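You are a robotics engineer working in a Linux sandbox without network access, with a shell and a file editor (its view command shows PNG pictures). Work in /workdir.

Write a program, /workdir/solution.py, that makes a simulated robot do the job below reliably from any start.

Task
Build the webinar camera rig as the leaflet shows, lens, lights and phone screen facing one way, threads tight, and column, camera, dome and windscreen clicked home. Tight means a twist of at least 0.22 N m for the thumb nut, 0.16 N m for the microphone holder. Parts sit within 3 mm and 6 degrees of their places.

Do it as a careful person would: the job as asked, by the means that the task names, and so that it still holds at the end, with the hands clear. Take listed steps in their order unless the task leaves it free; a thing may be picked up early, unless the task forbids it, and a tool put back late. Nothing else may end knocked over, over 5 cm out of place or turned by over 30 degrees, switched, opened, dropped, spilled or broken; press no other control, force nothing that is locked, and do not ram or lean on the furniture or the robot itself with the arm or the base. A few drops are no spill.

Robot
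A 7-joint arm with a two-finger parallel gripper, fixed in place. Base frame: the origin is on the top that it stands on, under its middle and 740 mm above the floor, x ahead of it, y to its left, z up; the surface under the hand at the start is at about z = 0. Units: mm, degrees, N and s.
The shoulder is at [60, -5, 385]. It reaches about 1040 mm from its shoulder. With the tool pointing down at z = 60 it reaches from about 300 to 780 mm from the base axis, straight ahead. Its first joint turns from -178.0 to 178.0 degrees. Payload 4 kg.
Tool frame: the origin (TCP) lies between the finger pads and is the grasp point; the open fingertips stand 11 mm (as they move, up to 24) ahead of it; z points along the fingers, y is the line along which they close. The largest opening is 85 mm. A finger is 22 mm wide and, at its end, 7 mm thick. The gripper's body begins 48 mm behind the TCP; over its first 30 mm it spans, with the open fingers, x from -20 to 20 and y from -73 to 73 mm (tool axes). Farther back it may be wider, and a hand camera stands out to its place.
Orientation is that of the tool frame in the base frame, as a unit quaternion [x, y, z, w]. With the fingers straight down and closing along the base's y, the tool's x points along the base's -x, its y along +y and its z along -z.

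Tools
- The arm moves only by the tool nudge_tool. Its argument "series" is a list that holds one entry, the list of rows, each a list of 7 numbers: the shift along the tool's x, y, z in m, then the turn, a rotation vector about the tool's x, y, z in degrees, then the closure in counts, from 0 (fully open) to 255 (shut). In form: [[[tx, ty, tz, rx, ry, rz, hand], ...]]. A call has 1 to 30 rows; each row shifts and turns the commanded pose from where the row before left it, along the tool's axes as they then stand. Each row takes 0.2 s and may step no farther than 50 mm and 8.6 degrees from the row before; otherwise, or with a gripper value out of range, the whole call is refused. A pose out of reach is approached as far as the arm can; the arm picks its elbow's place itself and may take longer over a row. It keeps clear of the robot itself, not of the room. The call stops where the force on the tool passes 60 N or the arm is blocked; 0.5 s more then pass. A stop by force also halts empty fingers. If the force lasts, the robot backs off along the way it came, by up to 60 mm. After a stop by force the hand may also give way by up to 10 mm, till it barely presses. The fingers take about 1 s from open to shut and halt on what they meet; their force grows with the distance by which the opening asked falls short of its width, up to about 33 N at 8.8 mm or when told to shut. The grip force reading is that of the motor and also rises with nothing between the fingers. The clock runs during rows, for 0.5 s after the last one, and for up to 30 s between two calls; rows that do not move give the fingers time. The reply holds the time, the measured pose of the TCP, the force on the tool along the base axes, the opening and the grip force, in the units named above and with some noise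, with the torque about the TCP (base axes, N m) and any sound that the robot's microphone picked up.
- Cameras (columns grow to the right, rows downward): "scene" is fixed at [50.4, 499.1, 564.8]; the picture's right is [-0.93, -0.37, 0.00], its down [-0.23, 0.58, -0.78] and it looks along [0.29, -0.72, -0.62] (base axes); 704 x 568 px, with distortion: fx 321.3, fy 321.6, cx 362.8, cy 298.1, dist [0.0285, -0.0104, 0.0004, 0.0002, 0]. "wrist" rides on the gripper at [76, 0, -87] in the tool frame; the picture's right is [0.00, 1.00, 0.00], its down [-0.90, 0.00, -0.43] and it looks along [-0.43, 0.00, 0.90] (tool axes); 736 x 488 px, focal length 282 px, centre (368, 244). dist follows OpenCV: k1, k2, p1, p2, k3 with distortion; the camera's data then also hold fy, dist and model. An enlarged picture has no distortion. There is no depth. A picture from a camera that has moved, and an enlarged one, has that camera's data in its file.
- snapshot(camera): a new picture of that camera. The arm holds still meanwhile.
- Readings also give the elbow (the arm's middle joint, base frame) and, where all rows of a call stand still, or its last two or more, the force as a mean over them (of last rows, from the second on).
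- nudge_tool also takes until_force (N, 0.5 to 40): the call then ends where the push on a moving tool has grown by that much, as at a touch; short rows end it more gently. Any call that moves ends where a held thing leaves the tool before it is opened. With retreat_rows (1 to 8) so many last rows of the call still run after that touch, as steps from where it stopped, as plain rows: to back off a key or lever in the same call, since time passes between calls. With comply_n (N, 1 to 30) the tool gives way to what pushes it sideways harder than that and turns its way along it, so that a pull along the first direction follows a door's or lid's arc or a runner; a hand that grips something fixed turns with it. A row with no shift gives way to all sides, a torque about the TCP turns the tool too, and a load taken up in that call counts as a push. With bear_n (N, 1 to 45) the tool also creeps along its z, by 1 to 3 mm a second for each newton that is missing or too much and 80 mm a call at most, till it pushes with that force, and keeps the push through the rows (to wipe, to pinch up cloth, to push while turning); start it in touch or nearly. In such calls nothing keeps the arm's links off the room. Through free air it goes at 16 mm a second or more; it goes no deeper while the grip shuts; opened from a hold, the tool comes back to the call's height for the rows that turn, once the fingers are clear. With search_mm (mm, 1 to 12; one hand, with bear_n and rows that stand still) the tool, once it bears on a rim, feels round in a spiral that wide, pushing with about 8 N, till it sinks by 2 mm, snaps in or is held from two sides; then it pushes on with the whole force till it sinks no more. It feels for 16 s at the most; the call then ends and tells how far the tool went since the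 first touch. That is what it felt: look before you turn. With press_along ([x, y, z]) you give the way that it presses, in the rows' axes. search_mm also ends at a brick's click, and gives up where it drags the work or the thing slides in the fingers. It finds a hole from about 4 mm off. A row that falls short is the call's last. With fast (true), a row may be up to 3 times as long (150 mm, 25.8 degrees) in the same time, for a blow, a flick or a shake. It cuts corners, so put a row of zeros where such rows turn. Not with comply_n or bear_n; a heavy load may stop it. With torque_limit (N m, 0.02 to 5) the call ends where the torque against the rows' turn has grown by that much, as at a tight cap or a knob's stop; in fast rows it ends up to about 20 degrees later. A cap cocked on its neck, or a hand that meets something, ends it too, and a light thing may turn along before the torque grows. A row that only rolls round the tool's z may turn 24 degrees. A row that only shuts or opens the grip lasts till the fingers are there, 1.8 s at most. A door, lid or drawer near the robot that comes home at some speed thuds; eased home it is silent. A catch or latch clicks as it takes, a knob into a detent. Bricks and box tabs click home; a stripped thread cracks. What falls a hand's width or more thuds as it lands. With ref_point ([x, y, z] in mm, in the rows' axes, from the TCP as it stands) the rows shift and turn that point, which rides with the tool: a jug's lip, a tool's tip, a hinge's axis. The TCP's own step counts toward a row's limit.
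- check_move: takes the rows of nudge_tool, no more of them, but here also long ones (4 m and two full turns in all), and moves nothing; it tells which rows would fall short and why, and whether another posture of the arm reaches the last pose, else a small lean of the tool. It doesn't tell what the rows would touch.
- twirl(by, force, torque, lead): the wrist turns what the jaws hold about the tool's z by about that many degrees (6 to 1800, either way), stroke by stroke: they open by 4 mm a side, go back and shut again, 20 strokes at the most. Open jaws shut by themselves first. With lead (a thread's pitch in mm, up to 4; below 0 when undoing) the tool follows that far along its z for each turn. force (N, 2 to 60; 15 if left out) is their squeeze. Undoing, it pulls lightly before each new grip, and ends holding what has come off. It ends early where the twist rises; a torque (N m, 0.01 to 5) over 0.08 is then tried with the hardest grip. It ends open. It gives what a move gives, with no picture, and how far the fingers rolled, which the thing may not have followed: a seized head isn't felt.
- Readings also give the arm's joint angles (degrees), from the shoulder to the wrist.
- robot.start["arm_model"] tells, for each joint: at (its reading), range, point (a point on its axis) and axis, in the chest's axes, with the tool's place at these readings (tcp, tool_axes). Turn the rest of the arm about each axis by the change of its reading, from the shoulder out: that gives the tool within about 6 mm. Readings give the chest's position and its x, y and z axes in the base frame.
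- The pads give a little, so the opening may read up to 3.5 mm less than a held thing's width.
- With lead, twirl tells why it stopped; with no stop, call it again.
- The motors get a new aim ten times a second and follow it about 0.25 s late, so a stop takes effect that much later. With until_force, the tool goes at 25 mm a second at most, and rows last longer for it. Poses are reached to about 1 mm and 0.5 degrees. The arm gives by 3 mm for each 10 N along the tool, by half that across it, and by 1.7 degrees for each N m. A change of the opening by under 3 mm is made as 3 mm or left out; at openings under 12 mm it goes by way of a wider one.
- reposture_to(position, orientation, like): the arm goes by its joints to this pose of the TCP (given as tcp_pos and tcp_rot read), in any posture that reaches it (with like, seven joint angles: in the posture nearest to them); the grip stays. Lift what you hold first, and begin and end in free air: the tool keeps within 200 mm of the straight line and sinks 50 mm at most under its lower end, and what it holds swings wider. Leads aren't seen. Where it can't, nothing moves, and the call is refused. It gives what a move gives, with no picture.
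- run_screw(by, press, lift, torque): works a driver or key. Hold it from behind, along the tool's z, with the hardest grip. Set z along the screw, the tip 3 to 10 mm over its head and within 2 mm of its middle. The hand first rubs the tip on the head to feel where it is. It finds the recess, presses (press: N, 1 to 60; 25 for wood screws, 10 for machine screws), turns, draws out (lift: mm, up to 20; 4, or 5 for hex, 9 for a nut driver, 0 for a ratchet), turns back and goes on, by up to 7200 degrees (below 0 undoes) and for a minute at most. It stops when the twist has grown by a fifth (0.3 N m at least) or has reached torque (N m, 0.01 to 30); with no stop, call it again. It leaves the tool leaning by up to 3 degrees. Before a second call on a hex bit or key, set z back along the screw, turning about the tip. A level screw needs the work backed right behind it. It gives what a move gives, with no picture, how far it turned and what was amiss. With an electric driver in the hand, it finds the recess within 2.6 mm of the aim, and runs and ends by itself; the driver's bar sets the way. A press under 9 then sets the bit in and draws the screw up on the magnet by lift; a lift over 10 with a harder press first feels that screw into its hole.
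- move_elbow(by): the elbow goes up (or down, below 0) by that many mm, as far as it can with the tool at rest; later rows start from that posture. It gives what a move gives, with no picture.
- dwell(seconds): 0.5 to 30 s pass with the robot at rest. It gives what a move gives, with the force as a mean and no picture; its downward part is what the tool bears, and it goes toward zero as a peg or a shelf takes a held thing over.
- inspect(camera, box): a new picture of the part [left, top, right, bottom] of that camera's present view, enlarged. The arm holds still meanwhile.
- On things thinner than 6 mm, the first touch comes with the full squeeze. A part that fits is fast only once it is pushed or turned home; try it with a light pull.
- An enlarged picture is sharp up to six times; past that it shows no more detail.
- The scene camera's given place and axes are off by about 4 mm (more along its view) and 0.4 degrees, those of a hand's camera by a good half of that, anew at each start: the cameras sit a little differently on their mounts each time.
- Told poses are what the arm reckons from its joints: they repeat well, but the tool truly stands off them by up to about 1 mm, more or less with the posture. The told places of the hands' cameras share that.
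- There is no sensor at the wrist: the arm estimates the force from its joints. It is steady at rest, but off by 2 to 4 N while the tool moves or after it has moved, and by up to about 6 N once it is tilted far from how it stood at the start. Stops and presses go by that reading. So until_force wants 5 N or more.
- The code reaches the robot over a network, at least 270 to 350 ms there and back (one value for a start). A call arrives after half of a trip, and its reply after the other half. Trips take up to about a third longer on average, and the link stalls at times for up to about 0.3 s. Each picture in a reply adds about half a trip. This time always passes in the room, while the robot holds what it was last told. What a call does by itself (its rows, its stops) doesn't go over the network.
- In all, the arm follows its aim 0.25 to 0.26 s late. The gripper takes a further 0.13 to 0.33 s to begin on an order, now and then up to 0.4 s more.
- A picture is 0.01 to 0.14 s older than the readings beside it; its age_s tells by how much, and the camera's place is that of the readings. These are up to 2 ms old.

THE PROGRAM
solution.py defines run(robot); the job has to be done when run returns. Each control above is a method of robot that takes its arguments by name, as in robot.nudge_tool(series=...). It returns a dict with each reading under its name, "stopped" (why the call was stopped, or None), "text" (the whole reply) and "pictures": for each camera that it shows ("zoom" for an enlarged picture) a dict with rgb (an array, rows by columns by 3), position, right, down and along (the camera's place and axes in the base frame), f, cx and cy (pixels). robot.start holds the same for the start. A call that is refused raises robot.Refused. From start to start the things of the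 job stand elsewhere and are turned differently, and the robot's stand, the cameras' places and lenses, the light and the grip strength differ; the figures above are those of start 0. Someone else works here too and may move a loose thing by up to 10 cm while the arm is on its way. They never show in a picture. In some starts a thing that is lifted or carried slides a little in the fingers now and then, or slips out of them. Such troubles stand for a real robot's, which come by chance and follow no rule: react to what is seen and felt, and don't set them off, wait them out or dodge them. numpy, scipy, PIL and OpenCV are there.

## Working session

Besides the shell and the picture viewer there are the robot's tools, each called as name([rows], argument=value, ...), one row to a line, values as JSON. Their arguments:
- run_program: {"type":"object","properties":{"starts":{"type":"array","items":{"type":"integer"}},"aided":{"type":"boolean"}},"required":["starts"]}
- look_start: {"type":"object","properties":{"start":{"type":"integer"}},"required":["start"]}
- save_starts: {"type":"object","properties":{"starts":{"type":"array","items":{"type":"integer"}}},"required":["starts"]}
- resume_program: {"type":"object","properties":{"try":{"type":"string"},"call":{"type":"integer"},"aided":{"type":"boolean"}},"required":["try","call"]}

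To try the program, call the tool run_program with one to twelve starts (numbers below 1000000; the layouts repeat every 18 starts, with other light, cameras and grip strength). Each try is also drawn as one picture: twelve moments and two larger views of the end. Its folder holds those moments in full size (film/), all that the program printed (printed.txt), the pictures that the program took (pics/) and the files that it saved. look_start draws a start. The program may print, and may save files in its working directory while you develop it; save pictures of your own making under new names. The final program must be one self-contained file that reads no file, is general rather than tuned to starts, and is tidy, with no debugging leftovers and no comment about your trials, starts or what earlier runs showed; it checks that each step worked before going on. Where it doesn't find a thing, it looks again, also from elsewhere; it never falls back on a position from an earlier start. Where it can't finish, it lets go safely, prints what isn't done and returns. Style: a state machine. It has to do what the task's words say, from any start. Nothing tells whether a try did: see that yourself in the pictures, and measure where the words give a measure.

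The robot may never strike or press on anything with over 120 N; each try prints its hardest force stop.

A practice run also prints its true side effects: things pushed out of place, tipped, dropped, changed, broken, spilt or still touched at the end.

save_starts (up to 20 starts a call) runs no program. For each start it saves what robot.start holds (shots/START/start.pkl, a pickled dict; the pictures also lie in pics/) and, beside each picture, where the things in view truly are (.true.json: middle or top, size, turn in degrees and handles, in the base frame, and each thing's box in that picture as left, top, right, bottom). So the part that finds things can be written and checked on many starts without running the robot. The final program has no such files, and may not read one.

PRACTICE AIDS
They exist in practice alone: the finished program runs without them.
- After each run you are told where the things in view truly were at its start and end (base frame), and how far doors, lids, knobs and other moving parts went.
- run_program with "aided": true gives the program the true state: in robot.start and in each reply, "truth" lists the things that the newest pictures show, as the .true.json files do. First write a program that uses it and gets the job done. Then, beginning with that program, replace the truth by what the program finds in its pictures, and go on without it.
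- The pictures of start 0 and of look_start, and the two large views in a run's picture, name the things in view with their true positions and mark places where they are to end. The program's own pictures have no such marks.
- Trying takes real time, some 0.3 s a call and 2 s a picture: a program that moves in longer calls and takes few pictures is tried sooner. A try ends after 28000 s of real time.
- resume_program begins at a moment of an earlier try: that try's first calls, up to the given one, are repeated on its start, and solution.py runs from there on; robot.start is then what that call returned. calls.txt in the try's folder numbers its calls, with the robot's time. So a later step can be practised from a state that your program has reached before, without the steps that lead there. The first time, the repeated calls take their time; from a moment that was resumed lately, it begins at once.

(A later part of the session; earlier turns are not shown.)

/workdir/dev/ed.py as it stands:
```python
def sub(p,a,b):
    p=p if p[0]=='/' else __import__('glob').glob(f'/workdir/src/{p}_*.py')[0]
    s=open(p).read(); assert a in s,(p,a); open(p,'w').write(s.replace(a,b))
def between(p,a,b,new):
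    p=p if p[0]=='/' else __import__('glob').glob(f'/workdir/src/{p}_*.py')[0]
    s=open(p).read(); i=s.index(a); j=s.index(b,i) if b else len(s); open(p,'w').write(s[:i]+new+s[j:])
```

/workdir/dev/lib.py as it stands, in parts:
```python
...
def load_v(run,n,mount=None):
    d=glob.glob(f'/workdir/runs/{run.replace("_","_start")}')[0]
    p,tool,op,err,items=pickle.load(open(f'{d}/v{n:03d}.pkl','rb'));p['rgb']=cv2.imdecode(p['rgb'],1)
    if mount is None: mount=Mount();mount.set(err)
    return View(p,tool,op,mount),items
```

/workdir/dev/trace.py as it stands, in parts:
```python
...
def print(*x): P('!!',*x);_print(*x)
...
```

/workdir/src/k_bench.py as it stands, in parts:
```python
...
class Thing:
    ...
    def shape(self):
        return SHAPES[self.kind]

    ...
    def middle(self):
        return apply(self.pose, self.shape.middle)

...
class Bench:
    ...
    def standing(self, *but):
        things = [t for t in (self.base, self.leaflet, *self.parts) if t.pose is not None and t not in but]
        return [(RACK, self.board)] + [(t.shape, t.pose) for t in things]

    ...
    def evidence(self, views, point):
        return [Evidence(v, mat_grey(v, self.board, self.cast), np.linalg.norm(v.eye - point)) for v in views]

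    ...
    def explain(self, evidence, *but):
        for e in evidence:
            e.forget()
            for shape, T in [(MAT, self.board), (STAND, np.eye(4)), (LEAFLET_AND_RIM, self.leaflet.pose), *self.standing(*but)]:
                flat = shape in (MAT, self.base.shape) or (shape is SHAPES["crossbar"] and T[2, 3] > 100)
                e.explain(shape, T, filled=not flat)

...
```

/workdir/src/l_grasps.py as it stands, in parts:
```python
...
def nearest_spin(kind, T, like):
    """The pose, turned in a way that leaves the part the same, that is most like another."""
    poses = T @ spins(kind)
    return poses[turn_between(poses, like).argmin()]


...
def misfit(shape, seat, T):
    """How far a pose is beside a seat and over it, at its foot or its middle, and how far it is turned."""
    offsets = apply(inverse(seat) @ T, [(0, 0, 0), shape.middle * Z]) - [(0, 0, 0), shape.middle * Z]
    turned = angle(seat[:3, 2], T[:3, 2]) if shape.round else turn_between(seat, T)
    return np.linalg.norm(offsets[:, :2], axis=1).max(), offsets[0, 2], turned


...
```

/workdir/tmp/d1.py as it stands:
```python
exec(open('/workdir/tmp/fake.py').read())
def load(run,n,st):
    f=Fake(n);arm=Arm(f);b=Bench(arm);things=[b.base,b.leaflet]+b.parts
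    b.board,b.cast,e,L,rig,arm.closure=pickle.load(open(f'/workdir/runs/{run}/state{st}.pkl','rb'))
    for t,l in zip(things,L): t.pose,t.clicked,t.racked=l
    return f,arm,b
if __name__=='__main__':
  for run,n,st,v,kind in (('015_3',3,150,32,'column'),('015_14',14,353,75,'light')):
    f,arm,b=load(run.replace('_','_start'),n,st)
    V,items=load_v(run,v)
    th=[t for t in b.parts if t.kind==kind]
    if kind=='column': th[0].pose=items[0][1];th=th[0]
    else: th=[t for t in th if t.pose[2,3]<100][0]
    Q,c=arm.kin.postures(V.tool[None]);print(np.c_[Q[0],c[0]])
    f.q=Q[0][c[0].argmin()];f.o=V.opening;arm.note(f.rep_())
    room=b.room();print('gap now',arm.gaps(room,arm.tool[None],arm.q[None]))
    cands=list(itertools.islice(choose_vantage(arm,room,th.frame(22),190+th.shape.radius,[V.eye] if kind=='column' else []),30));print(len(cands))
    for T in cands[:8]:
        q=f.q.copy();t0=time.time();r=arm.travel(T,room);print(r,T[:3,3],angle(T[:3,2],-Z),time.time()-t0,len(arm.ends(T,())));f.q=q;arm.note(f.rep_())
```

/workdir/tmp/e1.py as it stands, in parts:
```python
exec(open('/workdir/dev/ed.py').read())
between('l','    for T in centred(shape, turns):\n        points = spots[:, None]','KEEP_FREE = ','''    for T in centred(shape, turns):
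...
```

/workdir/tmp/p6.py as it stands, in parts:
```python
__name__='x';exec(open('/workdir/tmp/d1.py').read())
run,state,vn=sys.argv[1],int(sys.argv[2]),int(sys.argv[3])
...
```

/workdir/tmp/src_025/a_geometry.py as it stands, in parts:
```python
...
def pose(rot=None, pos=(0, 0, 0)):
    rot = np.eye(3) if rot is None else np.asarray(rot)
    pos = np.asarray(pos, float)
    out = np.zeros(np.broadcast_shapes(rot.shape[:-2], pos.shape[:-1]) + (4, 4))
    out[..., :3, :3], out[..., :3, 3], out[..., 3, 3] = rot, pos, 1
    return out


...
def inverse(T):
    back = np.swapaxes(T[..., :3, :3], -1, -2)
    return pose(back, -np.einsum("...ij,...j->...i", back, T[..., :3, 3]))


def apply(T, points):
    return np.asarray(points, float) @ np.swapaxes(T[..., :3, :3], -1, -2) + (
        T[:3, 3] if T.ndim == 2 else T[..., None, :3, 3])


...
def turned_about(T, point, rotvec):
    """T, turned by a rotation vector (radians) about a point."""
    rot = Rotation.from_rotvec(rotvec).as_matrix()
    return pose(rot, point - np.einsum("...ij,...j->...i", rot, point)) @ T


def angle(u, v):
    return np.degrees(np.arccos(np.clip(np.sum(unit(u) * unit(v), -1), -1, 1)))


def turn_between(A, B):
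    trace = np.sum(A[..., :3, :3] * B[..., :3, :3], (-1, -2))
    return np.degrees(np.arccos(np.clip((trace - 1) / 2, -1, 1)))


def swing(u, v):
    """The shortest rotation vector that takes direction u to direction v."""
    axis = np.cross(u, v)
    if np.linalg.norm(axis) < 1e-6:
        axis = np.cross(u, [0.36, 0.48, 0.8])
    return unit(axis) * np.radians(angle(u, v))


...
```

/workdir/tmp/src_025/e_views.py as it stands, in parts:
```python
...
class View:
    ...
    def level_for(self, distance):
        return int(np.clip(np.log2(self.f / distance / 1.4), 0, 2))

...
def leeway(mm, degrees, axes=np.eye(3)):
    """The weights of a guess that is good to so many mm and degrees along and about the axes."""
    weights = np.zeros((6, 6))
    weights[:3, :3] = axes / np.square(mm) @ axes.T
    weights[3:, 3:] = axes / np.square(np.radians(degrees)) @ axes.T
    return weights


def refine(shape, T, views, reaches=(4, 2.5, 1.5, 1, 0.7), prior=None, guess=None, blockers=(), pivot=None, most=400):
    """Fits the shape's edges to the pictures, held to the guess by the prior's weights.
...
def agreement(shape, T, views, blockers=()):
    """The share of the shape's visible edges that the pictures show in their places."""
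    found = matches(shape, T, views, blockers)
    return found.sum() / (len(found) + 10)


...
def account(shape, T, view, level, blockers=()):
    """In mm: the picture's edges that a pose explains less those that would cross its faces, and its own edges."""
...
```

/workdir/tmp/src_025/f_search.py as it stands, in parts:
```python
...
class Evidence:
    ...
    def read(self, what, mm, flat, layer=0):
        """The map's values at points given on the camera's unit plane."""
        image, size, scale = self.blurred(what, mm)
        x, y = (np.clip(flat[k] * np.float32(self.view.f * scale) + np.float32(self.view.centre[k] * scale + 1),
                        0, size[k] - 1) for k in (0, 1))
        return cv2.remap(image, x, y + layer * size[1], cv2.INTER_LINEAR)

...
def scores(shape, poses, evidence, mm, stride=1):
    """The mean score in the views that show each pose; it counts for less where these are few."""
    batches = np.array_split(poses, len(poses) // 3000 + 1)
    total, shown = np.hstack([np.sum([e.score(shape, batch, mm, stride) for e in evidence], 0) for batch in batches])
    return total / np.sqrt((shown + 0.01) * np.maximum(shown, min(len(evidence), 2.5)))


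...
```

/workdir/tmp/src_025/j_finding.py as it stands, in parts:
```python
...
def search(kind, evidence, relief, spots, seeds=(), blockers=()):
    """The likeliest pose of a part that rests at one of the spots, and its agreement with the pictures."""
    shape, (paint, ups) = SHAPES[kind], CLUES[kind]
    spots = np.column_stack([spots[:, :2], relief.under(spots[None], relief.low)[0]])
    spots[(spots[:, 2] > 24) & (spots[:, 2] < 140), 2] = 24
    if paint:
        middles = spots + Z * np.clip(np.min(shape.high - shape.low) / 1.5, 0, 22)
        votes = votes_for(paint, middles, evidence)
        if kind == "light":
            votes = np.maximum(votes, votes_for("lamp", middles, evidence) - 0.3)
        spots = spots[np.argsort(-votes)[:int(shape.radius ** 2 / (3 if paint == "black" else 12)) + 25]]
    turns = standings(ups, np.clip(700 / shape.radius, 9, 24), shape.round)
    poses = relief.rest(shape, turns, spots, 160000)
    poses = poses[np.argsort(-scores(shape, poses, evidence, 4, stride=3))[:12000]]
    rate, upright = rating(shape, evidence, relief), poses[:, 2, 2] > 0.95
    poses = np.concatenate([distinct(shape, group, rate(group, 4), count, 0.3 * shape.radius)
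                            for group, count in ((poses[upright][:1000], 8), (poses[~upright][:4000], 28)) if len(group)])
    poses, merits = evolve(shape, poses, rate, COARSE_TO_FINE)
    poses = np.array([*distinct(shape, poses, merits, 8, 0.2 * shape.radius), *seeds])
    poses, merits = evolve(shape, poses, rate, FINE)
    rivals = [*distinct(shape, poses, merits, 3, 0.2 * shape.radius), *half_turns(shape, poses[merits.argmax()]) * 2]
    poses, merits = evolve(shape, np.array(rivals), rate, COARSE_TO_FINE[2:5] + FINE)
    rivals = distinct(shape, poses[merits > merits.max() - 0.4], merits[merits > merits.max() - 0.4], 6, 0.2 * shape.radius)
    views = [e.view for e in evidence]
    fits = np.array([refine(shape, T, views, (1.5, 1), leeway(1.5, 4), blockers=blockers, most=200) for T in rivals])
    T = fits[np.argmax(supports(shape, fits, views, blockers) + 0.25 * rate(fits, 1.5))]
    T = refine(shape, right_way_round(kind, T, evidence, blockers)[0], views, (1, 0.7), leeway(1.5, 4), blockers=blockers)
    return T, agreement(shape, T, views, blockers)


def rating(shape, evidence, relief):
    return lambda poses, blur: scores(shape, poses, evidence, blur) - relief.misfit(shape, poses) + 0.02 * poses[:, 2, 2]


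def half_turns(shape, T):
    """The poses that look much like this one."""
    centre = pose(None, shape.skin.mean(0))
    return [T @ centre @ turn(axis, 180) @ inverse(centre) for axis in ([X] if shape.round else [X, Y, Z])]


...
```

View /workdir/tmp/a.jpg

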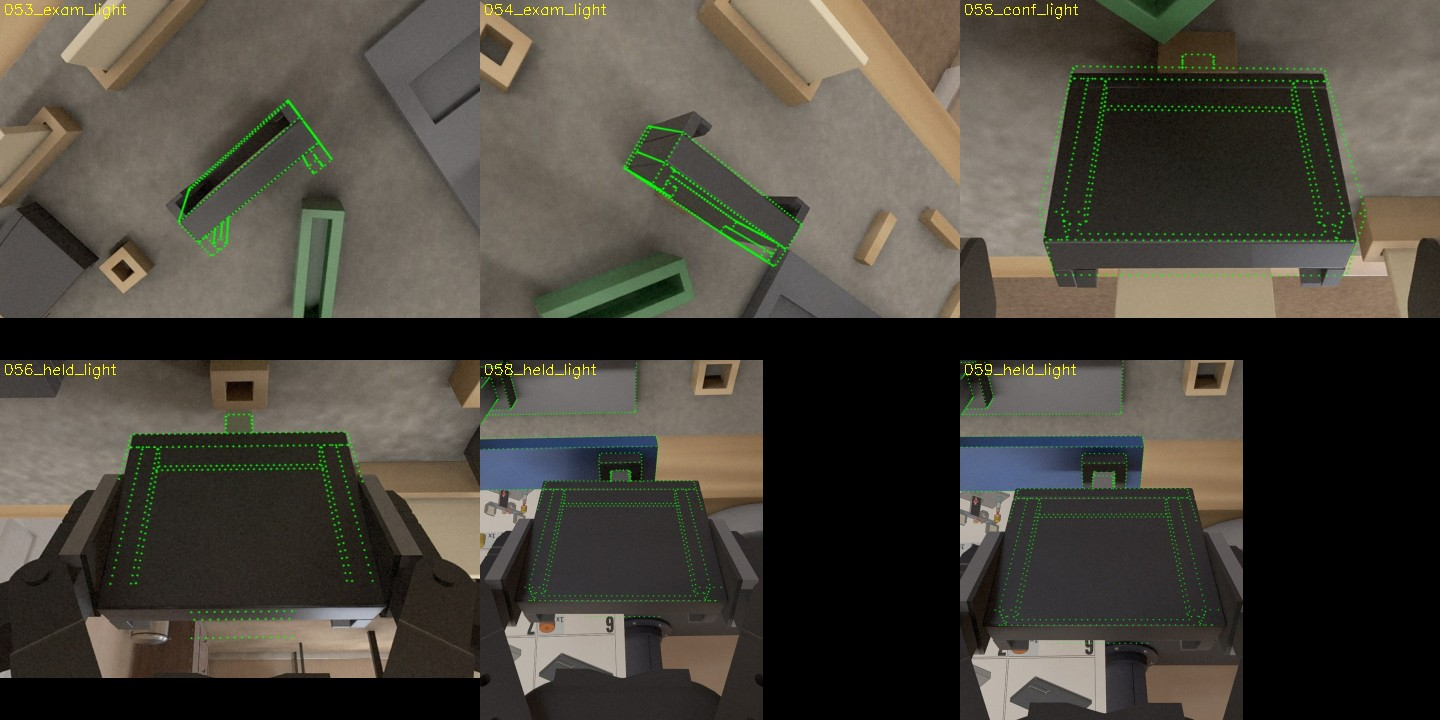

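```bash
cd /workdir && export OMP_NUM_THREADS=1; cat src/f_search.py; sed -n 1,400p src/e_views.py | grep -n "def \|class " ; cat dev/lib.py
```

```text
# ------------------------------------------------- what pictures say of poses

# Hue, its tolerance and the least saturation, all against the grey of the mat.
HUES = {"red": (-8, 24, 0.45), "orange": (-54, 15, 0.6), "yellow": (-82, 14, 0.55), "green": (-141, 20, 0.3),
        "teal": (177, 20, 0.3), "blue": (123, 25, 0.25), "pink": (10, 40, 0.12), "wood": (-55, 22, 0.24)}


def paint_evidence(tones, paint):
    """From -1 to 1, how much each pixel speaks for the paint."""
    light, red, blue = tones.mean(-1), tones[..., 0] - tones[..., 1], tones[..., 2] - tones[..., 1]
    chroma = np.hypot(red, blue)
    grey = ramp(chroma, 0.3, 0.16)
    if paint in HUES:
        hue, tolerance, least = HUES[paint]
        off = np.abs((np.degrees(np.arctan2(blue, red)) - hue + 180) % 360 - 180)
        return 2 * ramp(off, 1.3 * tolerance, 0.7 * tolerance) * ramp(chroma, 0.8 * least, 1.2 * least) - 1
    if paint == "black":
        return 1.7 * ramp(chroma, 0.45, 0.25) * ramp(2 * np.minimum(blue, 0.12) - light, 0.1, 0.55) - 0.9
    if paint == "metal":
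        return grey * (0.6 + 0.8 * ramp(np.abs(light), 0.12, 0.5)) - 0.7
    if paint == "white":
        return 2 * grey * ramp(light, 0.2, 0.5) - 1
    if paint == "paper":
        return 1.6 * grey * ramp(light, 0.05, 0.35) - 0.6
    if paint == "lamp":
        return 2 * ramp(tones[..., 1], 0.05, 0.45) * ramp(red, 0.45, 0.3) - 1
    if paint == "cream":
        return 1.6 * ramp(red, 0.2, 0.1) * ramp(light - blue, 0.1, 0.35) * ramp(chroma, 0.5, 0.35) - 0.8
    return 0.8 * grey - 0.5


class Evidence:
    """A view's maps of paints and of edge directions, at any blur."""

    def __init__(self, view, grey, distance):
        self.view, self.maps = view, {}
        self.level = view.level_for(distance)
        self.per_mm = view.f / distance / 2 ** self.level
        self.free = self.halved(view.free, self.level)
        self.grey = grey.astype(np.float32)
        self.forget()

    def forget(self):
        """Drops what was made for the last search."""
        self.maps = {key: value for key, value in self.maps.items() if key == ("edges", 0)}
        self.open = cv2.copyMakeBorder(self.free, 1, 1, 1, 1, cv2.BORDER_CONSTANT)

    def explain(self, shape, T, filled=True):
        """Takes the pixels of a known thing, or only its outlines, out of all scores."""
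        for outline in shape.outlines:
            pixels, depth = self.view.project(apply(T, outline))
            if depth.min() > 10:
                hull = cv2.convexHull(np.clip(8 * (pixels / 2 ** self.level + 1), -1e6, 1e6).astype(np.int32))
                cv2.polylines(self.open, [hull], True, 0, int(2 * self.per_mm) + 1, shift=3)
                if filled:
                    cv2.fillConvexPoly(self.open, hull, 0, shift=3)

    @staticmethod
    def halved(image, times):
        for _ in range(times):
            image = cv2.pyrDown(image)
        return image

    def paints(self, names):
        tones = np.log(self.halved(self.view.rgb.astype(np.float32), self.level) + 4) - self.grey
        return [paint_evidence(tones, paint) * self.free for paint in names]

    def blurred(self, what, mm):
        """The map of the edges or of some paints, one under the other, and its pixels per pixel of the view."""
        if what == "open":
            return self.open, self.open.shape[::-1], 0.5 ** self.level
        if (what, 0) not in self.maps:
            self.maps[what, 0] = [m.astype(np.float16) for m in (
                [self.view.edges(self.level) * self.free[..., None]] if what == "edges" else self.paints(what))]
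        if (what, mm) not in self.maps:
            self.maps = {key: value for key, value in self.maps.items() if key[0] != what or key[1] == 0}
            sigma = max(mm * self.per_mm, 0.8)
            times = int(max(np.log2(sigma), 0))
            maps = [self.halved(m.astype(np.float32), times) for m in self.maps[what, 0]]
            maps = [cv2.GaussianBlur(m, (0, 0), 0.85 * sigma / 2 ** times) for m in maps]
            gain = 2.5 * sigma if what == "edges" else 1
            maps = [cv2.copyMakeBorder(m * np.float32(gain), 1, 1, 1, 1, cv2.BORDER_CONSTANT) for m in maps]
            self.maps[what, mm] = np.vstack(maps), maps[0].shape[1::-1], 0.5 ** (self.level + times)
        return self.maps[what, mm]

    def read(self, what, mm, flat, layer=0):
        """The map's values at points given on the camera's unit plane."""
        image, size, scale = self.blurred(what, mm)
        x, y = (np.clip(flat[k] * np.float32(self.view.f * scale) + np.float32(self.view.centre[k] * scale + 1),
                        0, size[k] - 1) for k in (0, 1))
        return cv2.remap(image, x, y + layer * size[1], cv2.INTER_LINEAR)

    def score(self, shape, poses, mm, stride=1):
        """How well the shape at each pose explains the picture's edges and paints, and what share of it is seen."""
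        edge, tangent, skin, paint, length, area = shape.looks
        seen = inverse(self.view.camera) @ poses
        sight = np.argmax((inverse(seen)[:, :3, 3] - shape.middle) @ SIGHTS.T, 1)
        rot, pos = seen[:, :3, :3].astype(np.float32), seen[:, :3, 3:].astype(np.float32)

        def turned(points):
            return np.moveaxis(rot @ np.swapaxes(points[sight, ::stride], 1, 2), 1, 0)

        def flattened(points):
            p = turned(points) + np.moveaxis(pos, 1, 0)
            return p[:2] / np.maximum(p[2], 1)

        skin, edge = flattened(skin), flattened(edge)
        paints = self.read(tuple(shape.paints), 0.6 * mm, skin, paint[sight, ::stride]) * self.read("open", 0, skin)
        shown = self.read("open", 0, edge)
        edges = (self.along_edges(edge, turned(tangent), mm) - 0.1) * shown
        return edges.mean(1) * length[sight] + 0.5 * paints.mean(1) * area[sight], shown.mean(1)

    def along_edges(self, flat, way, mm):
        """How well points that run some way (in the camera's axes) lie on the picture's edges."""
        dx, dy = way[:2] - flat * way[2]
        field = self.read("edges", mm, flat)
        along = (field[..., 0] * (dx * dx - dy * dy) + field[..., 1] * 2 * dx * dy) / (dx * dx + dy * dy + 1e-6)
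        return np.clip(along, -0.3, 1)


def rough_mount(views):
    """The shift of the camera on its mount that puts the open fingers where the pictures show them."""
    pads = PadLines()
    shifts = np.array(list(itertools.product(np.arange(-6, 6.1, 0.6), np.arange(-6, 6.1, 0.6), range(-10, 11))))
    points = np.moveaxis(apply(inverse(EYE), pads.edge) - shifts[:, None], 2, 0).astype(np.float32)
    way = (pads.tangent @ EYE[:3, :3]).T[:, None]
    merit = 0
    for view in views:
        evidence = Evidence(view, np.zeros(3), 200)
        evidence.free = np.ones_like(evidence.free)
        merit = merit + evidence.along_edges(points[:2] / points[2], way, 0.8).mean(1)
    return np.r_[shifts[merit.argmax()], 0, 0, 0]


def scores(shape, poses, evidence, mm, stride=1):
    """The mean score in the views that show each pose; it counts for less where these are few."""
    batches = np.array_split(poses, len(poses) // 3000 + 1)
    total, shown = np.hstack([np.sum([e.score(shape, batch, mm, stride) for e in evidence], 0) for batch in batches])
    return total / np.sqrt((shown + 0.01) * np.maximum(shown, min(len(evidence), 2.5)))


def distinct(shape, poses, merits, count, apart):
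    """The best poses of which no two are alike."""
    order = np.argsort(-merits)[:400 * count]
    marks = apply(poses[order], np.array([shape.middle, shape.middle + Z * shape.radius, shape.middle + Y * shape.radius]))
    marks = marks[:, :2] if shape.round else marks
    left, chosen = np.ones(len(order), bool), []
    while left.any() and len(chosen) < count:
        k = left.argmax()
        chosen.append(order[k])
        left &= np.linalg.norm(marks - marks[k], axis=2).max(1) > apart
    return poses[chosen]


def evolve(shape, poses, rate, schedule, freedom=np.eye(6), brood=40):
    """Improves each pose by random steps; the schedule lists blur and step, in mm. `rate` takes poses and blur."""
    random = np.random.default_rng(0)
    rows = np.arange(len(poses))
    for blur, step in schedule:
        steps = random.normal(size=(len(poses), brood, 6)) * (random.random((len(poses), brood, 6)) < 0.55)
        steps *= step * random.uniform(0.3, 1.2, (len(poses), brood, 1))
        steps[:, 0] = 0
        steps = (steps @ freedom).reshape(-1, 6)
        parents = np.repeat(poses, brood, 0)
        young = moved(turned_about(parents, apply(parents, shape.middle[None])[:, 0], steps[:, 3:] * 1.4 / shape.radius),
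                      steps[:, :3])
        merits = rate(young, blur).reshape(-1, brood)
        poses = young.reshape(-1, brood, 4, 4)[rows, merits.argmax(1)]
    return poses, merits.max(1)


def standings(ups, step, round_shape):
    """Orientations with each of the shape's directions `ups` pointing up, turned all round in steps."""
    found = []
    for up in ups:
        yaws = np.arange(0, 360, 360 if round_shape and abs(up[2]) > 0.99 else step)
        found.append(turn(Z, yaws) @ pose(Rotation.from_rotvec(swing(up, Z)).as_matrix()))
    return np.concatenate(found)


3:class Mount:
6:    def __init__(self):
10:    def set(self, error):
15:class View:
16:    def __init__(self, picture, tool, opening, mount):
29:    def camera(self):
33:    def eye(self):
36:    def project(self, points):
42:    def rays(self, pixels):
46:    def on_plane(self, pixels, height):
50:    def in_frame(self, pixels, border=3):
53:    def shows(self, points, blockers=(), finger_margin=1.5):
68:    def free(self):
76:    def tones(self, level):
85:    def level_for(self, distance):
88:    def edges(self, level, over_grain=False):
105:    def crests(self, level):
114:def sample(image, pixels):
120:def edges_in_view(shape, T, view, blockers=(), most=400):
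128:def measure_edges(shape, T, view, index, reach):
164:def edge_equations(shape, T, view, index, reach, pivot):
172:def nudged(T, pivot, step):
176:def leeway(mm, degrees, axes=np.eye(3)):
184:def refine(shape, T, views, reaches=(4, 2.5, 1.5, 1, 0.7), prior=None, guess=None, blockers=(), pivot=None, most=400):
209:def matches(shape, T, views, blockers=()):
220:def agreement(shape, T, views, blockers=()):
226:def supports(shape, poses, views, blockers=()):
232:def account(shape, T, view, level, blockers=()):
252:def best_fit(shape, expected, starts, views, prior, lead, blockers=(), pivot=None):
265:class Group:
268:    def __init__(self, things, middle, radius):
275:    def edges_seen(self, eye):
284:def calibrate(views, board, fixed, reaches=(5, 4, 3, 2, 1.5, 1, 1, 0.7)):
import glob,sys,pickle,json,time
sys.path.insert(0,'/workdir/tmp')
from mos import mosaic
for _f in sorted(glob.glob('/workdir/src/[a-y]_*.py')): exec(compile(open(_f).read(),_f,'exec'))
np.set_printoptions(precision=2,suppress=True,linewidth=170)
def overlay(view,items,crop=None,gamma=.7,size=None):
    im=(255*(view.rgb/255.)**gamma).astype(np.uint8).copy(); k=1;o=np.zeros(2)
    if crop is not None:
        sh,T=items[0]; uv=view.project(apply(T,sh.edge))[0]; c=(uv.max(0)+uv.min(0))/2; r=max(10,min(400,(uv.max(0)-uv.min(0)).max()/2*crop))
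        k=size/(2*r);o=c-r; im=cv2.warpAffine(im,np.array([[k,0,-o[0]*k],[0,k,-o[1]*k]]),(size,size),flags=cv2.INTER_CUBIC)
    for sh,T in items:
        idx=edges_in_view(sh,T,view,most=3000)
        for u in (view.project(apply(T,sh.edge[idx]))[0]-o)*k: cv2.circle(im,(int(u[0]*16),int(u[1]*16)),14,(0,255,0),-1,cv2.LINE_AA,4)
    return im
def dims_fit(items,mount,iters=(3,2,1.5,1.2,1,.8,.7,.6,.6),cal=True,free=True):
    """items: list of [name,T,views,prior]; fits poses, mount and the faces of the shapes"""
    def params(sh):
        out=[]
        for k,p in enumerate(sh.pieces):
            out+= [(k,a,s) for a in range(3) for s in (0,1)] if isinstance(p,Box) else [(k,a,i) for i in range(len(p.radii)) for a in 'rz']
        return out
    def basis(sh,pts):
        P=params(sh);D=np.zeros((len(pts),len(P),3))
        for j,(k,a,s) in enumerate(P):
            p=sh.pieces[k]
            if isinstance(p,Box):
                on=np.all((pts>p.low-1e-6)&(pts<p.high+1e-6),1)&(((np.abs(pts-p.low)<1e-6)|(np.abs(pts-p.high)<1e-6)).sum(1)>=2)
                D[on&(np.abs(pts[:,a]-(p.low,p.high)[s][a])<1e-6),j,a]=1
            else:
                q=apply(inverse(p.place),pts);r=np.hypot(q[:,0],q[:,1]);on=np.abs(r-np.interp(q[:,2],p.heights,p.radii))<1e-4
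                on&=(q[:,2]>p.heights[0]-1e-6)&(q[:,2]<p.heights[-1]+1e-6)
                w=np.interp(q[:,2],p.heights,np.eye(len(p.radii))[s])*on
                d=unit(q*[1,1,0]) if a=='r' else np.tile(Z,(len(q),1))
                D[:,j]=w[:,None]*(d@p.place[:3,:3].T)
        return D
    import copy
    names=sorted({i[0] for i in items});sh={n:copy.copy(SHAPES[n]) for n in names};D={n:basis(SHAPES[n],SHAPES[n].edge) for n in names}
    off={};N=6+6*len(items)
    for n in names: off[n]=N;N+=D[n].shape[1]
    x=np.zeros(N);T0=[i[1].copy() for i in items]
    for it,reach in enumerate(np.repeat(iters,2)):
        A=np.zeros((N,N));b=np.zeros(N);Pm=leeway(2.5,.3)*(1 if cal else 1e6);A[:6,:6]=Pm;b[:6]=-Pm@mount.error*cal
        for n in names:
            s=slice(off[n],off[n]+D[n].shape[1]);w=(1/1.5**2 if free and it>3 else 1e3);A[s,s]+=np.eye(D[n].shape[1])*w;b[s]-=x[s]*w
            sh[n].edge=SHAPES[n].edge+np.einsum('pjk,j->pk',D[n],x[s])
        for k,(n,T,views,prior) in enumerate(items):
            c=apply(T,sh[n].middle);s=slice(6+6*k,12+6*k)
            drift=np.r_[c-apply(T0[k],sh[n].middle),Rotation.from_matrix(T[:3,:3]@T0[k][:3,:3].T).as_rotvec()];A[s,s]+=prior;b[s]-=prior@drift
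            for v in views:
                idx=edges_in_view(SHAPES[n],T,v,most=900)
                if len(idx)<6: continue
                J,g,w=edge_equations(sh[n],T,v,idx,reach,c);F=np.zeros((len(idx),N));F[:,s]=J
                pts=apply(T,sh[n].edge[idx]);R=v.camera[:3,:3];F[:,:3]=-J[:,:3]@R;F[:,3:6]=-np.cross(pts-v.eye,J[:,:3])@R
                F[:,off[n]:off[n]+D[n].shape[1]]=np.einsum('pjk,pk->pj',D[n][idx],J[:,:3]@T[:3,:3])
                A+=F.T*w@F;b+=F.T@(w*g)
        d=np.linalg.solve(A,b);x+=d;mount.set(mount.error+d[:6])
        for k,i in enumerate(items): i[1]=nudged(i[1],apply(i[1],sh[i[0]].middle),d[6+6*k:12+6*k])
    dg=np.diag(A)
    if free:
      for n in names:
        P=params(SHAPES[n]);line=n+': '
        for k,p in enumerate(SHAPES[n].pieces):
            t=[]
            for j,(kk,a,s) in enumerate(P):
                if kk!=k: continue
                v=(p.low,p.high)[s][a] if isinstance(p,Box) else (p.radii if a=='r' else p.heights)[s]
                t.append(f'{v+x[off[n]+j]:.1f}' if dg[off[n]+j]>8 else f'({v:g})')
            line+=('B[' if isinstance(p,Box) else 'L[')+' '.join(t)+'] '
        print(line)
    print('mount',mount.error[:3],np.degrees(mount.error[3:]))
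    return sh
def load_ov(n):
    st,L=pickle.load(open(f'/workdir/data/ov{n}.pkl','rb'));M=Mount();V=[View(p,T,85,M) for p,T in L]
    tr=json.load(open(f'/workdir/shots/{n}/pics/000_scene.true.json'))['things']
    cb=[t for t in tr if t['name']=='crossbar'][0]
    return st,V,M,shift(*cb['centre'][:2])@turn(Z,cb['yaw'])@shift(0,112),tr
def load_v(run,n,mount=None):
    d=glob.glob(f'/workdir/runs/{run.replace("_","_start")}')[0]
    p,tool,op,err,items=pickle.load(open(f'{d}/v{n:03d}.pkl','rb'));p['rgb']=cv2.imdecode(p['rgb'],1)
    if mount is None: mount=Mount();mount.set(err)
    return View(p,tool,op,mount),items
```

```bash
cd /workdir && sed -n 95,307p src/e_views.py
```

```text
        power = np.linalg.norm(field, axis=-1) + 1e-9
        half = np.arctan2(field[..., 1], field[..., 0]) / 2
        grid = np.dstack(np.meshgrid(*map(np.arange, power.shape[::-1])))
        step = np.dstack([np.cos(half), np.sin(half)])
        crest = (power >= sample(power, grid + step)) & (power > sample(power, grid - step))
        if over_grain:
            slope = 2000 * np.sqrt(power)
            crest = crest * ramp(slope / np.maximum(cv2.medianBlur(np.uint8(np.minimum(slope, 255)), 21), 1), 2.2, 3.5)
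        return -field * (crest / (power + 0.028 ** 2))[..., None]

    def crests(self, level):
        """The pixels that lie on edges, and the vectors of these."""
        if level not in self.known_crests:
            field = self.edges(level, over_grain=True)
            rows, columns = np.nonzero(np.linalg.norm(field, axis=-1) > 0.12)
            self.known_crests[level] = np.column_stack([columns, rows]) * 2.0 ** level, field[rows, columns]
        return self.known_crests[level]


def sample(image, pixels):
    flat = np.ascontiguousarray(pixels.reshape(-1, pixels.shape[-2], 2), np.float32)
    values = cv2.remap(image, flat, None, cv2.INTER_LINEAR, borderMode=cv2.BORDER_REPLICATE)
    return values.reshape(pixels.shape[:-1] + image.shape[2:])


def edges_in_view(shape, T, view, blockers=(), most=400):
    index = shape.edges_seen(apply(inverse(T), view.eye))
    index = index[view.shows(apply(T, shape.edge[index]), blockers)]
    if len(index) > most:
        index = index[np.linspace(0, len(index) - 1, most).astype(int)]
    return index


def measure_edges(shape, T, view, index, reach):
    """Looks across each model edge, up to `reach` mm, for the picture's edge.

    Gives the points, the directions in which they were measured, the gaps in mm and the edges' strength.
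    """
    points = apply(T, shape.edge[index])
    pixels, depth = view.project(points)
    along = view.project(points + 0.5 * shape.tangent[index] @ T[:3, :3].T)[0] - pixels
    per_mm = view.f / depth
    upright = np.linalg.norm(along, axis=1) > 0.08 * per_mm
    along = unit(along)
    across = along[:, ::-1] * (1, -1)
    span = max(reach * np.median(per_mm), 2.0)
    level = int(np.clip(np.log2(span / 5), 0, 3))
    steps = np.arange(-9, 10)
    step = span / 7
    grid = (pixels[:, None, None] + steps[:, None, None] * step * across[:, None, None]
            + np.array([-1.3, 0, 1.3])[:, None] * 2 ** level * along[:, None, None])
    profile = sample(view.tones(level), grid.reshape(len(index), -1, 2) / 2 ** level)
    profile = profile.reshape(len(index), len(steps), 3, 3).mean(2)
    slope = (profile[:, 2:] - profile[:, :-2]) * (2 ** level / (2 * step))
    grey = slope.mean(-1)
    strength = np.sqrt(grey ** 2 + 3 * np.mean((slope - grey[..., None]) ** 2, -1))
    middle = strength[:, 1:-1]
    peak = (middle >= strength[:, :-2]) & (middle > strength[:, 2:])
    merit = peak * middle ** 2 / (middle ** 2 + 0.03 ** 2) * middle ** 0.3 * np.exp(-0.5 * (steps[2:-2] / 4.5) ** 2)
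    best, rows = merit.argmax(1), np.arange(len(index))
    before, top, after = (strength[rows, best + k] for k in range(3))
    offset = steps[2:-2][best] + 0.5 * (before - after) / np.minimum(before - 2 * top + after, -1e-9)
    found = upright & (merit[rows, best] > 0)
    flat = (pixels - view.centre) / view.f
    direction = np.column_stack([across, -np.sum(across * flat, 1)]) @ view.camera[:3, :3].T
    trust = found * top ** 2 / (top ** 2 + 0.015 ** 2)
    return points, direction, np.where(found, offset, 0) * step / per_mm, trust, span / np.median(per_mm)


def edge_equations(shape, T, view, index, reach, pivot):
    """Weighted equations for a small shift and turn (about the pivot) of the shape."""
    points, direction, gap, trust, reach = measure_edges(shape, T, view, index, reach)
    noise = np.hypot(0.12, 0.3 * np.linalg.norm(points - view.eye, axis=1) / view.f)
    weight = trust / (1 + (gap / (0.35 * reach)) ** 2) ** 2 / noise ** 2 * min(1, 40 / len(index))
    return np.hstack([direction, np.cross(points - pivot, direction)]), gap, weight


def nudged(T, pivot, step):
    return moved(turned_about(T, pivot, step[3:]), step[:3])


def leeway(mm, degrees, axes=np.eye(3)):
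    """The weights of a guess that is good to so many mm and degrees along and about the axes."""
    weights = np.zeros((6, 6))
    weights[:3, :3] = axes / np.square(mm) @ axes.T
    weights[3:, 3:] = axes / np.square(np.radians(degrees)) @ axes.T
    return weights


def refine(shape, T, views, reaches=(4, 2.5, 1.5, 1, 0.7), prior=None, guess=None, blockers=(), pivot=None, most=400):
    """Fits the shape's edges to the pictures, held to the guess by the prior's weights.

    The shape's size is a seventh unknown, so that an outline that is a little off isn't taken for a change in depth.
    """
    prior = np.pad(leeway(15, 25) if prior is None else prior, (0, 1))
    prior[6, 6] = (shape.radius / 0.4) ** 2
    guess = T if guess is None else guess
    pivot = shape.middle if pivot is None else pivot
    for reach in reaches:
        seen = [(view, edges_in_view(shape, T, view, blockers, most)) for view in views]
        for _ in range(2):
            centre = apply(T, pivot)
            drift = np.r_[centre - apply(guess, pivot), Rotation.from_matrix(T[:3, :3] @ guess[:3, :3].T).as_rotvec(), 0]
            A, b = prior.copy(), -prior @ drift
            for view, index in seen:
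                if len(index) > 5:
                    J, gap, weight = edge_equations(shape, T, view, index, reach, centre)
                    J = np.column_stack([J, np.sum(J[:, :3] @ T[:3, :3] * (shape.edge[index] - shape.middle), 1)])
                    A += J.T * weight @ J
                    b += J.T @ (weight * gap)
            T = nudged(T, centre, np.linalg.solve(A, b)[:6])
    return T


def matches(shape, T, views, blockers=()):
    """From 0 to 1, how well the pictures show each visible edge point of the shape in its place."""
    found = [[]]
    for view in views:
        index = edges_in_view(shape, T, view, blockers, 1000)
        if len(index) > 5:
            gap, trust = measure_edges(shape, T, view, index, 1.5)[2:4]
            found.append(trust * np.exp(-2 * gap ** 2))
    return np.concatenate(found)


def agreement(shape, T, views, blockers=()):
    """The share of the shape's visible edges that the pictures show in their places."""
    found = matches(shape, T, views, blockers)
    return found.sum() / (len(found) + 10)


def supports(shape, poses, views, blockers=()):
    """For rival poses: the edges that speak for each, less those that it asks for in vain."""
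    found = [matches(shape, T, views, blockers) for T in poses]
    return np.array([np.sum(m - 0.4) for m in found]) / (np.mean([len(m) for m in found]) + 10)


def account(shape, T, view, level, blockers=()):
    """In mm: the picture's edges that a pose explains less those that would cross its faces, and its own edges."""
    index = edges_in_view(shape, T, view, blockers, 2000)
    if len(index) < 6:
        return 0.0, 0.0
    runs = shape.edge[index, None] + shape.tangent[index, None] * spread(-0.5, 0.5, 1 / 7)[:, None] * shape.gap
    runs, depth = view.project(apply(T, runs))
    (pixels, field), per_mm = view.crests(level), view.f / np.median(depth)
    near = np.all((pixels > runs.min((0, 1)) - per_mm) & (pixels < runs.max((0, 1)) + per_mm), 1)
    pixels, field, ways = pixels[near], field[near], runs[:, -1] - runs[:, 0]
    gap, nearest = KDTree(runs.reshape(-1, 2)).query(pixels)
    gap, (dx, dy) = gap / per_mm, unit(ways)[nearest // 7].T
    explained = np.maximum(field[:, 0] * (dx * dx - dy * dy) + field[:, 1] * 2 * dx * dy, 0) * ramp(gap, 1.0, 0.4)
    back = inverse(T)
    places, on_face = shape.hits(apply(back, view.eye + 2 * depth.max() * view.rays(pixels)), apply(back, view.eye))
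    on_face[on_face] = view.shows(apply(T, places[on_face]), blockers)
    crossing = np.sum(field ** 2, 1) * on_face * ramp(gap, 0.7, 1.3)
    return (explained.sum() - crossing.sum()) * 2 ** level / per_mm, np.linalg.norm(ways, axis=1).sum() * 7 / 6 / per_mm


def best_fit(shape, expected, starts, views, prior, lead, blockers=(), pivot=None):
    """The expected pose, unless a fit from one of the starts explains the pictures better by a lead."""
    reaches = (5, 2.5, 1.5, 1) if shape.radius > 60 else (3.5, 2.5, 1.5, 1)
    fits = [expected] + [refine(shape, T, views, reaches, prior, None, blockers, pivot, 150) for T in starts]
    levels = [view.level_for(np.linalg.norm(view.eye - apply(expected, shape.middle))) for view in views]
    merits, lengths = np.sum([[account(shape, T, *seen, blockers) for T in fits] for seen in zip(views, levels)], 0).T
    best = merits.argmax()
    rival = refine(shape, fits[best], views, (1, 0.7), prior, None, blockers, pivot)
    before, after = (agreement(shape, T, views, blockers) for T in (expected, rival))
    gain = (merits[best] - merits[0]) / (lengths[0] + 10)
    return (rival, after) if best and gain + min(after - before, 0) * 4 > lead else (expected, before)


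class Group:
    """The edges that several things have near a point, to be fitted as one shape in the base frame."""

    def __init__(self, things, middle, radius):
        self.things, self.middle, self.radius = things, middle, radius
        self.edge = np.vstack([apply(T, shape.edge) for shape, T in things])
        self.tangent = np.vstack([shape.tangent @ T[:3, :3].T for shape, T in things])
        self.starts = np.cumsum([0] + [len(shape.edge) for shape, _ in things])
        self.near = np.linalg.norm(self.edge - middle, axis=1) < radius

    def edges_seen(self, eye):
        eyes = [apply(inverse(T), eye) for _, T in self.things]
        index = np.concatenate([shape.edges_seen(e) + k for (shape, _), e, k in zip(self.things, eyes, self.starts)])
        index = index[self.near[index]]
        for (shape, T), local in zip(self.things, eyes):
            index = index[~shape.hides(apply(inverse(T), self.edge[index]), local, -0.4)]
        return index


def calibrate(views, board, fixed, reaches=(5, 4, 3, 2, 1.5, 1, 1, 0.7)):
    """Fits the camera's mount and the board's pose to the fingers and to the things that are fixed to the board."""
    mount, pads, priors = views[0].mount, PadLines(), (leeway([1.5, 1.5, 3], 0.25), leeway([50, 50, 0.7], [0.08, 0.08, 9]))
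    for reach in np.repeat(reaches, 2):
        centre = board[:3, 3]
        A = np.block([[priors[0], np.zeros((6, 6))], [np.zeros((6, 6)), priors[1]]])
        lean = Rotation.from_matrix(board[:3, :3]).apply(Z)
        b = -A @ np.r_[mount.error, 0, 0, centre[2], -lean[1], lean[0], 0]
        for view in views:
            shown = np.flatnonzero(view.in_frame(view.project(apply(view.tool, pads.edge))[0]))
            seen = [(shape, board @ T, edges_in_view(shape, board @ T, view), 1) for shape, T in fixed]
            for shape, T, index, on_board in [*seen, (pads, view.tool, shown, 0)]:
                if len(index) > 20:
                    J, gap, weight = edge_equations(shape, T, view, index, reach if on_board else 0.7, centre)
                    turning = J[:, 3:] + np.cross(centre - view.eye, J[:, :3])
                    J = np.hstack([-J[:, :3] @ view.camera[:3, :3], -turning @ view.camera[:3, :3], on_board * J])
                    A += J.T * weight @ J
                    b += J.T @ (weight * gap)
        step = np.linalg.solve(A, b)
        mount.set(mount.error + step[:6])
        board = nudged(board, centre, step[6:])
    return board
```

```bash
cd /workdir && export OMP_NUM_THREADS=1; cat > tmp/x1.py <<'EOF'
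__name__='x';exec(open('/workdir/tmp/d1.py').read())
run,state,vs,kind=sys.argv[1],int(sys.argv[2]),[int(v) for v in sys.argv[3].split(',')],sys.argv[4]
f,arm,b=load(run.replace('_','_start'),4,state)
L=[load_v(run,v) for v in vs];views=[l[0] for l in L];T0=L[0][1][0][1]
thing=min([t for t in b.parts if t.kind==kind and t.pose is not None],key=lambda t:np.linalg.norm(t.pose[:3,3]-T0[:3,3]))
guess=thing.pose;shape=thing.shape;middle=thing.middle
print('guess',apply(inverse(b.board),guess[:3,3]),(b.board[:3,:3].T@guess[:3,:3]).round(2).tolist())
relief=b.relief(thing,max(middle[2],40));ev=b.evidence(views,middle);b.explain(ev,thing);bl=b.standing(thing)
rate=rating(shape,ev,relief)
def show(n,T): print(n,'rate %.2f score %.2f misfit %.2f agree %.2f'%(rate(T[None],1.5)[0],scores(shape,T[None],ev,1.5)[0],relief.misfit(shape,T[None])[0],agreement(shape,T,views,bl)),apply(inverse(b.board),apply(T,shape.middle)),Rotation.from_matrix(b.board[:3,:3].T@T[:3,:3]).as_rotvec(degrees=True).round(),[np.round(account(shape,T,v,v.level_for(240),bl)) for v in views])
show('guess',guess);G=refine(shape,guess,views,(3,2,1.5,1,.7),leeway(1.5,4),blockers=bl);show('refined',G);show('found',T0)
print(supports(shape,[G,T0],views,bl))
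_s=supports
def supports(shape,poses,views,blockers=()):
    r=_s(shape,poses,views,blockers)
    for T,x in zip(poses,r): show('  rival %.2f'%x,T)
    return r
spots = middle + np.array(list(itertools.product(range(-20, 21, 4), range(-20, 21, 4), [0])))
T,m=search(kind,ev,relief,spots,[guess],bl);show('again',T)
EOF
timeout 200 python3 tmp/x1.py 025_58 263 53,54 light
```

```text
guess [210.52 -29.78   8.9 ] [[1.0, -0.0, -0.0], [0.0, 1.0, -0.0], [0.0, 0.0, 1.0]]
guess rate 0.67 score 0.65 misfit 0.00 agree 0.62 [210.39 -29.83  45.4 ] [ 0. -0.  0.] [array([312., 731.]), array([343., 579.])]
refined rate 0.66 score 0.64 misfit 0.00 agree 0.70 [210.12 -30.23  45.77] [-0. -0.  0.] [array([381., 736.]), array([358., 580.])]
found rate 0.64 score 0.62 misfit 0.00 agree 0.57 [210.35 -26.97  45.27] [   1.  -16. -179.] [array([182., 565.]), array([139., 834.])]
[0.3  0.18]
  rival 0.15 rate 0.65 score 0.63 misfit 0.00 agree 0.56 [210.29 -27.94  45.49] [ 4. -0.  0.] [array([235., 512.]), array([173., 579.])]
  rival 0.18 rate 0.64 score 0.62 misfit 0.00 agree 0.56 [210.3  -27.05  45.28] [  -0.  -17. -179.] [array([176., 566.]), array([137., 836.])]
  rival 0.08 rate 0.49 score 0.51 misfit 0.00 agree 0.50 [210.07 -30.15  62.37] [  0. 180.  -2.] [array([-67., 444.]), array([ 98., 514.])]
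  rival 0.06 rate 0.50 score 0.52 misfit 0.00 agree 0.47 [210.05 -30.12  62.78] [180.   0.   0.] [array([-36., 403.]), array([ 77., 714.])]
  rival -0.01 rate 0.41 score 0.39 misfit 0.01 agree 0.39 [211.19 -29.    46.56] [   1.   13. -179.] [array([ 28., 804.]), array([  3., 920.])]
again rate 0.64 score 0.62 misfit 0.00 agree 0.57 [210.28 -27.03  45.31] [   0.  -17. -179.] [array([177., 565.]), array([140., 836.])]
```

```bash
cd /workdir && export OMP_NUM_THREADS=1; cat > tmp/e2.py <<'EOF'
exec(open('/workdir/dev/ed.py').read())
sub('j','''    views = [e.view for e in evidence]
    fits = np.array([refine(shape, T, views, (1.5, 1), leeway(1.5, 4), blockers=blockers, most=200) for T in rivals])
''','''    views, rivals = [e.view for e in evidence], [*rivals, *seeds, *levelled(shape, rivals[:3])]
    fits = np.array([refine(shape, T, views, (2.5, 1.5, 1), leeway(1.5, 4), blockers=blockers, most=200) for T in rivals])
''')
sub('j','''def half_turns(shape, T):''','''def levelled(shape, poses):
    """Those of the poses that lean a little, set level."""
    for T in poses:
        up = max([*T[:3, :3].T, *-T[:3, :3].T], key=lambda axis: axis[2])
        if 2 < angle(up, Z) < 15:
            yield turned_about(T, apply(T, shape.middle), swing(up, Z))


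def half_turns(shape, T):''')
EOF
python3 tmp/e2.py; cat > tmp/x2.py <<'EOF'
__name__='x';exec(open('/workdir/tmp/d1.py').read())
import re
n=0
for run in sys.argv[1:]:
  state=None
  for line in open(f'/workdir/runs/{run.replace("_","_start")}/o.txt'):
    if line.startswith('=='): state=int(re.search(r'call (\d+)',line)[1])
    if not line.startswith('  examine') or 'LOST' in line: continue
    kind=line.split()[1];br=re.findall(r'\[([^\]]*)\]',line);d,r=[np.array(x.split(),float) for x in br[1:3]];vs=[int(v) for v in br[3].split(',')]
    f,arm,b=load(run.replace('_','_start'),4,state)
    L=[load_v(run,v) for v in vs];views=[l[0] for l in L];T0=L[0][1][0][1]
    guess=pose(Rotation.from_rotvec(-r,degrees=True).as_matrix()@T0[:3,:3],T0[:3,3]-d)
    thing=min([t for t in b.parts if t.kind==kind],key=lambda t:1e3 if t.pose is None else np.linalg.norm(t.pose[:3,3]-T0[:3,3])+1e3*(t.pose[2,3]>120))
    thing.pose=guess;shape=thing.shape;middle=thing.middle
    relief=b.relief(thing,max(middle[2],40));ev=b.evidence(views,middle);b.explain(ev,thing);bl=b.standing(thing)
    spots = middle + np.array(list(itertools.product(range(-20, 21, 4), range(-20, 21, 4), [0])))
    T,m=search(kind,ev,relief,spots,[guess],bl);m0=agreement(shape,T0,views,bl);n+=1
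    dm=np.linalg.norm(apply(T,shape.middle)-apply(T0,shape.middle));da=angle(T[:3,2],T0[:3,2]) if shape.round else turn_between(nearest_spin(kind,T,T0),T0)
    if dm>1 or da>2.5 or abs(m-m0)>.03 or m<.62: print(run,kind,vs,'old %.2f new %.2f d %.1f a %.1f'%(m0,m,dm,da),'tilt %.0f>%.0f'%(angle(T0[:3,2],Z),angle(T[:3,2],Z)),flush=True)
print(n)
EOF
ls runs | grep -E "^02[0-5]" | tr '\n' ' '; (timeout 570 python3 tmp/x2.py 025_54 025_56 025_57 025_58 025_59 025_55 > tmp/x2a.txt 2>&1 &) ; timeout 570 python3 tmp/x2.py $(ls runs | grep -E "^023" | sed 's/start//') > tmp/x2b.txt 2>&1; cat tmp/x2a.txt tmp/x2b.txt
```

```text
020_start42 020_start44 020_start45 020_start47 021_start42 022_start42 022_start43 022_start44 022_start45 022_start46 022_start47 023_start48 023_start49 023_start50 023_start51 023_start52 023_start53 024_start48 024_start49 024_start50 024_start51 024_start52 024_start53 025_start54 025_start55 025_start56 025_start57 025_start58 025_start59 025_54 column [21, 22] old 0.59 new 0.64 d 1.5 a 3.9 tilt 86>90
025_54 light [81, 82] old 0.58 new 0.67 d 1.0 a 7.1 tilt 84>90
025_54 light [97, 98] old 0.75 new 0.62 d 3.8 a 13.7 tilt 104>90
025_54 light [108, 109] old 0.61 new 0.65 d 0.5 a 3.9 tilt 87>89
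025_54 microphone [141, 142] old 0.58 new 0.59 d 0.0 a 0.0 tilt 0>0
025_56 microphone [147, 148] old 0.61 new 0.61 d 0.0 a 0.0 tilt 0>0
025_57 camera [40, 41] old 0.63 new 0.70 d 2.8 a 179.2 tilt 179>0
025_58 light [53, 54] old 0.57 new 0.70 d 3.3 a 179.5 tilt 10>0
025_58 light [72, 73] old 0.66 new 0.74 d 1.1 a 5.9 tilt 90>91
025_59 cradle [101, 102, 103] old 0.56 new 0.59 d 0.3 a 1.3 tilt 177>177
025_59 microphone [114, 115] old 0.56 new 0.56 d 0.0 a 0.1 tilt 0>0
025_55 light [55, 56] old 0.71 new 0.76 d 2.0 a 0.5 tilt 91>91
106
023_48 light [79, 80] old 0.66 new 0.63 d 22.1 a 180.0 tilt 90>90
023_48 cradle [101, 102] old 0.82 new 0.78 d 0.2 a 0.8 tilt 0>1
023_49 light [61, 62] old 0.67 new 0.77 d 0.5 a 4.6 tilt 90>89
023_49 windscreen [153, 154] old 0.83 new 0.76 d 0.1 a 0.1 tilt 0>1
023_50 light [67, 68] old 0.73 new 0.79 d 1.0 a 1.6 tilt 91>90
023_50 light [75, 76] old 0.71 new 0.77 d 0.7 a 3.1 tilt 88>90
023_50 light [91, 92] old 0.60 new 0.83 d 3.8 a 6.2 tilt 86>90
023_51 cradle [88, 89] old 0.64 new 0.89 d 0.0 a 179.8 tilt 90>90
023_51 cradle [94, 95] old 0.76 new 0.88 d 0.1 a 179.9 tilt 90>90
023_51 phone [127, 128] old 0.72 new 0.61 d 0.3 a 180.0 tilt 0>0
023_51 phone [140, 141] old 0.61 new 0.61 d 0.0 a 0.1 tilt 0>0
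023_51 phone [149, 150] old 0.54 new 0.46 d 0.2 a 179.9 tilt 0>0
023_51 phone [154, 155, 156] old 0.68 new 0.67 d 0.1 a 180.0 tilt 90>90
023_51 phone [175, 176, 177] old 0.51 new 0.54 d 15.4 a 0.4 tilt 90>90
023_51 phone [186, 187] old 0.72 new 0.71 d 0.3 a 180.0 tilt 90>90
023_51 phone [200, 201] old 0.68 new 0.59 d 0.4 a 180.0 tilt 0>0
023_52 dome [1, 2] old 0.68 new 0.72 d 0.9 a 4.4 tilt 95>90
023_53 column [20, 21] old 0.64 new 0.65 d 1.3 a 2.1 tilt 86>86
023_53 camera [47, 48] old 0.61 new 0.69 d 1.1 a 3.5 tilt 3>1
155
```

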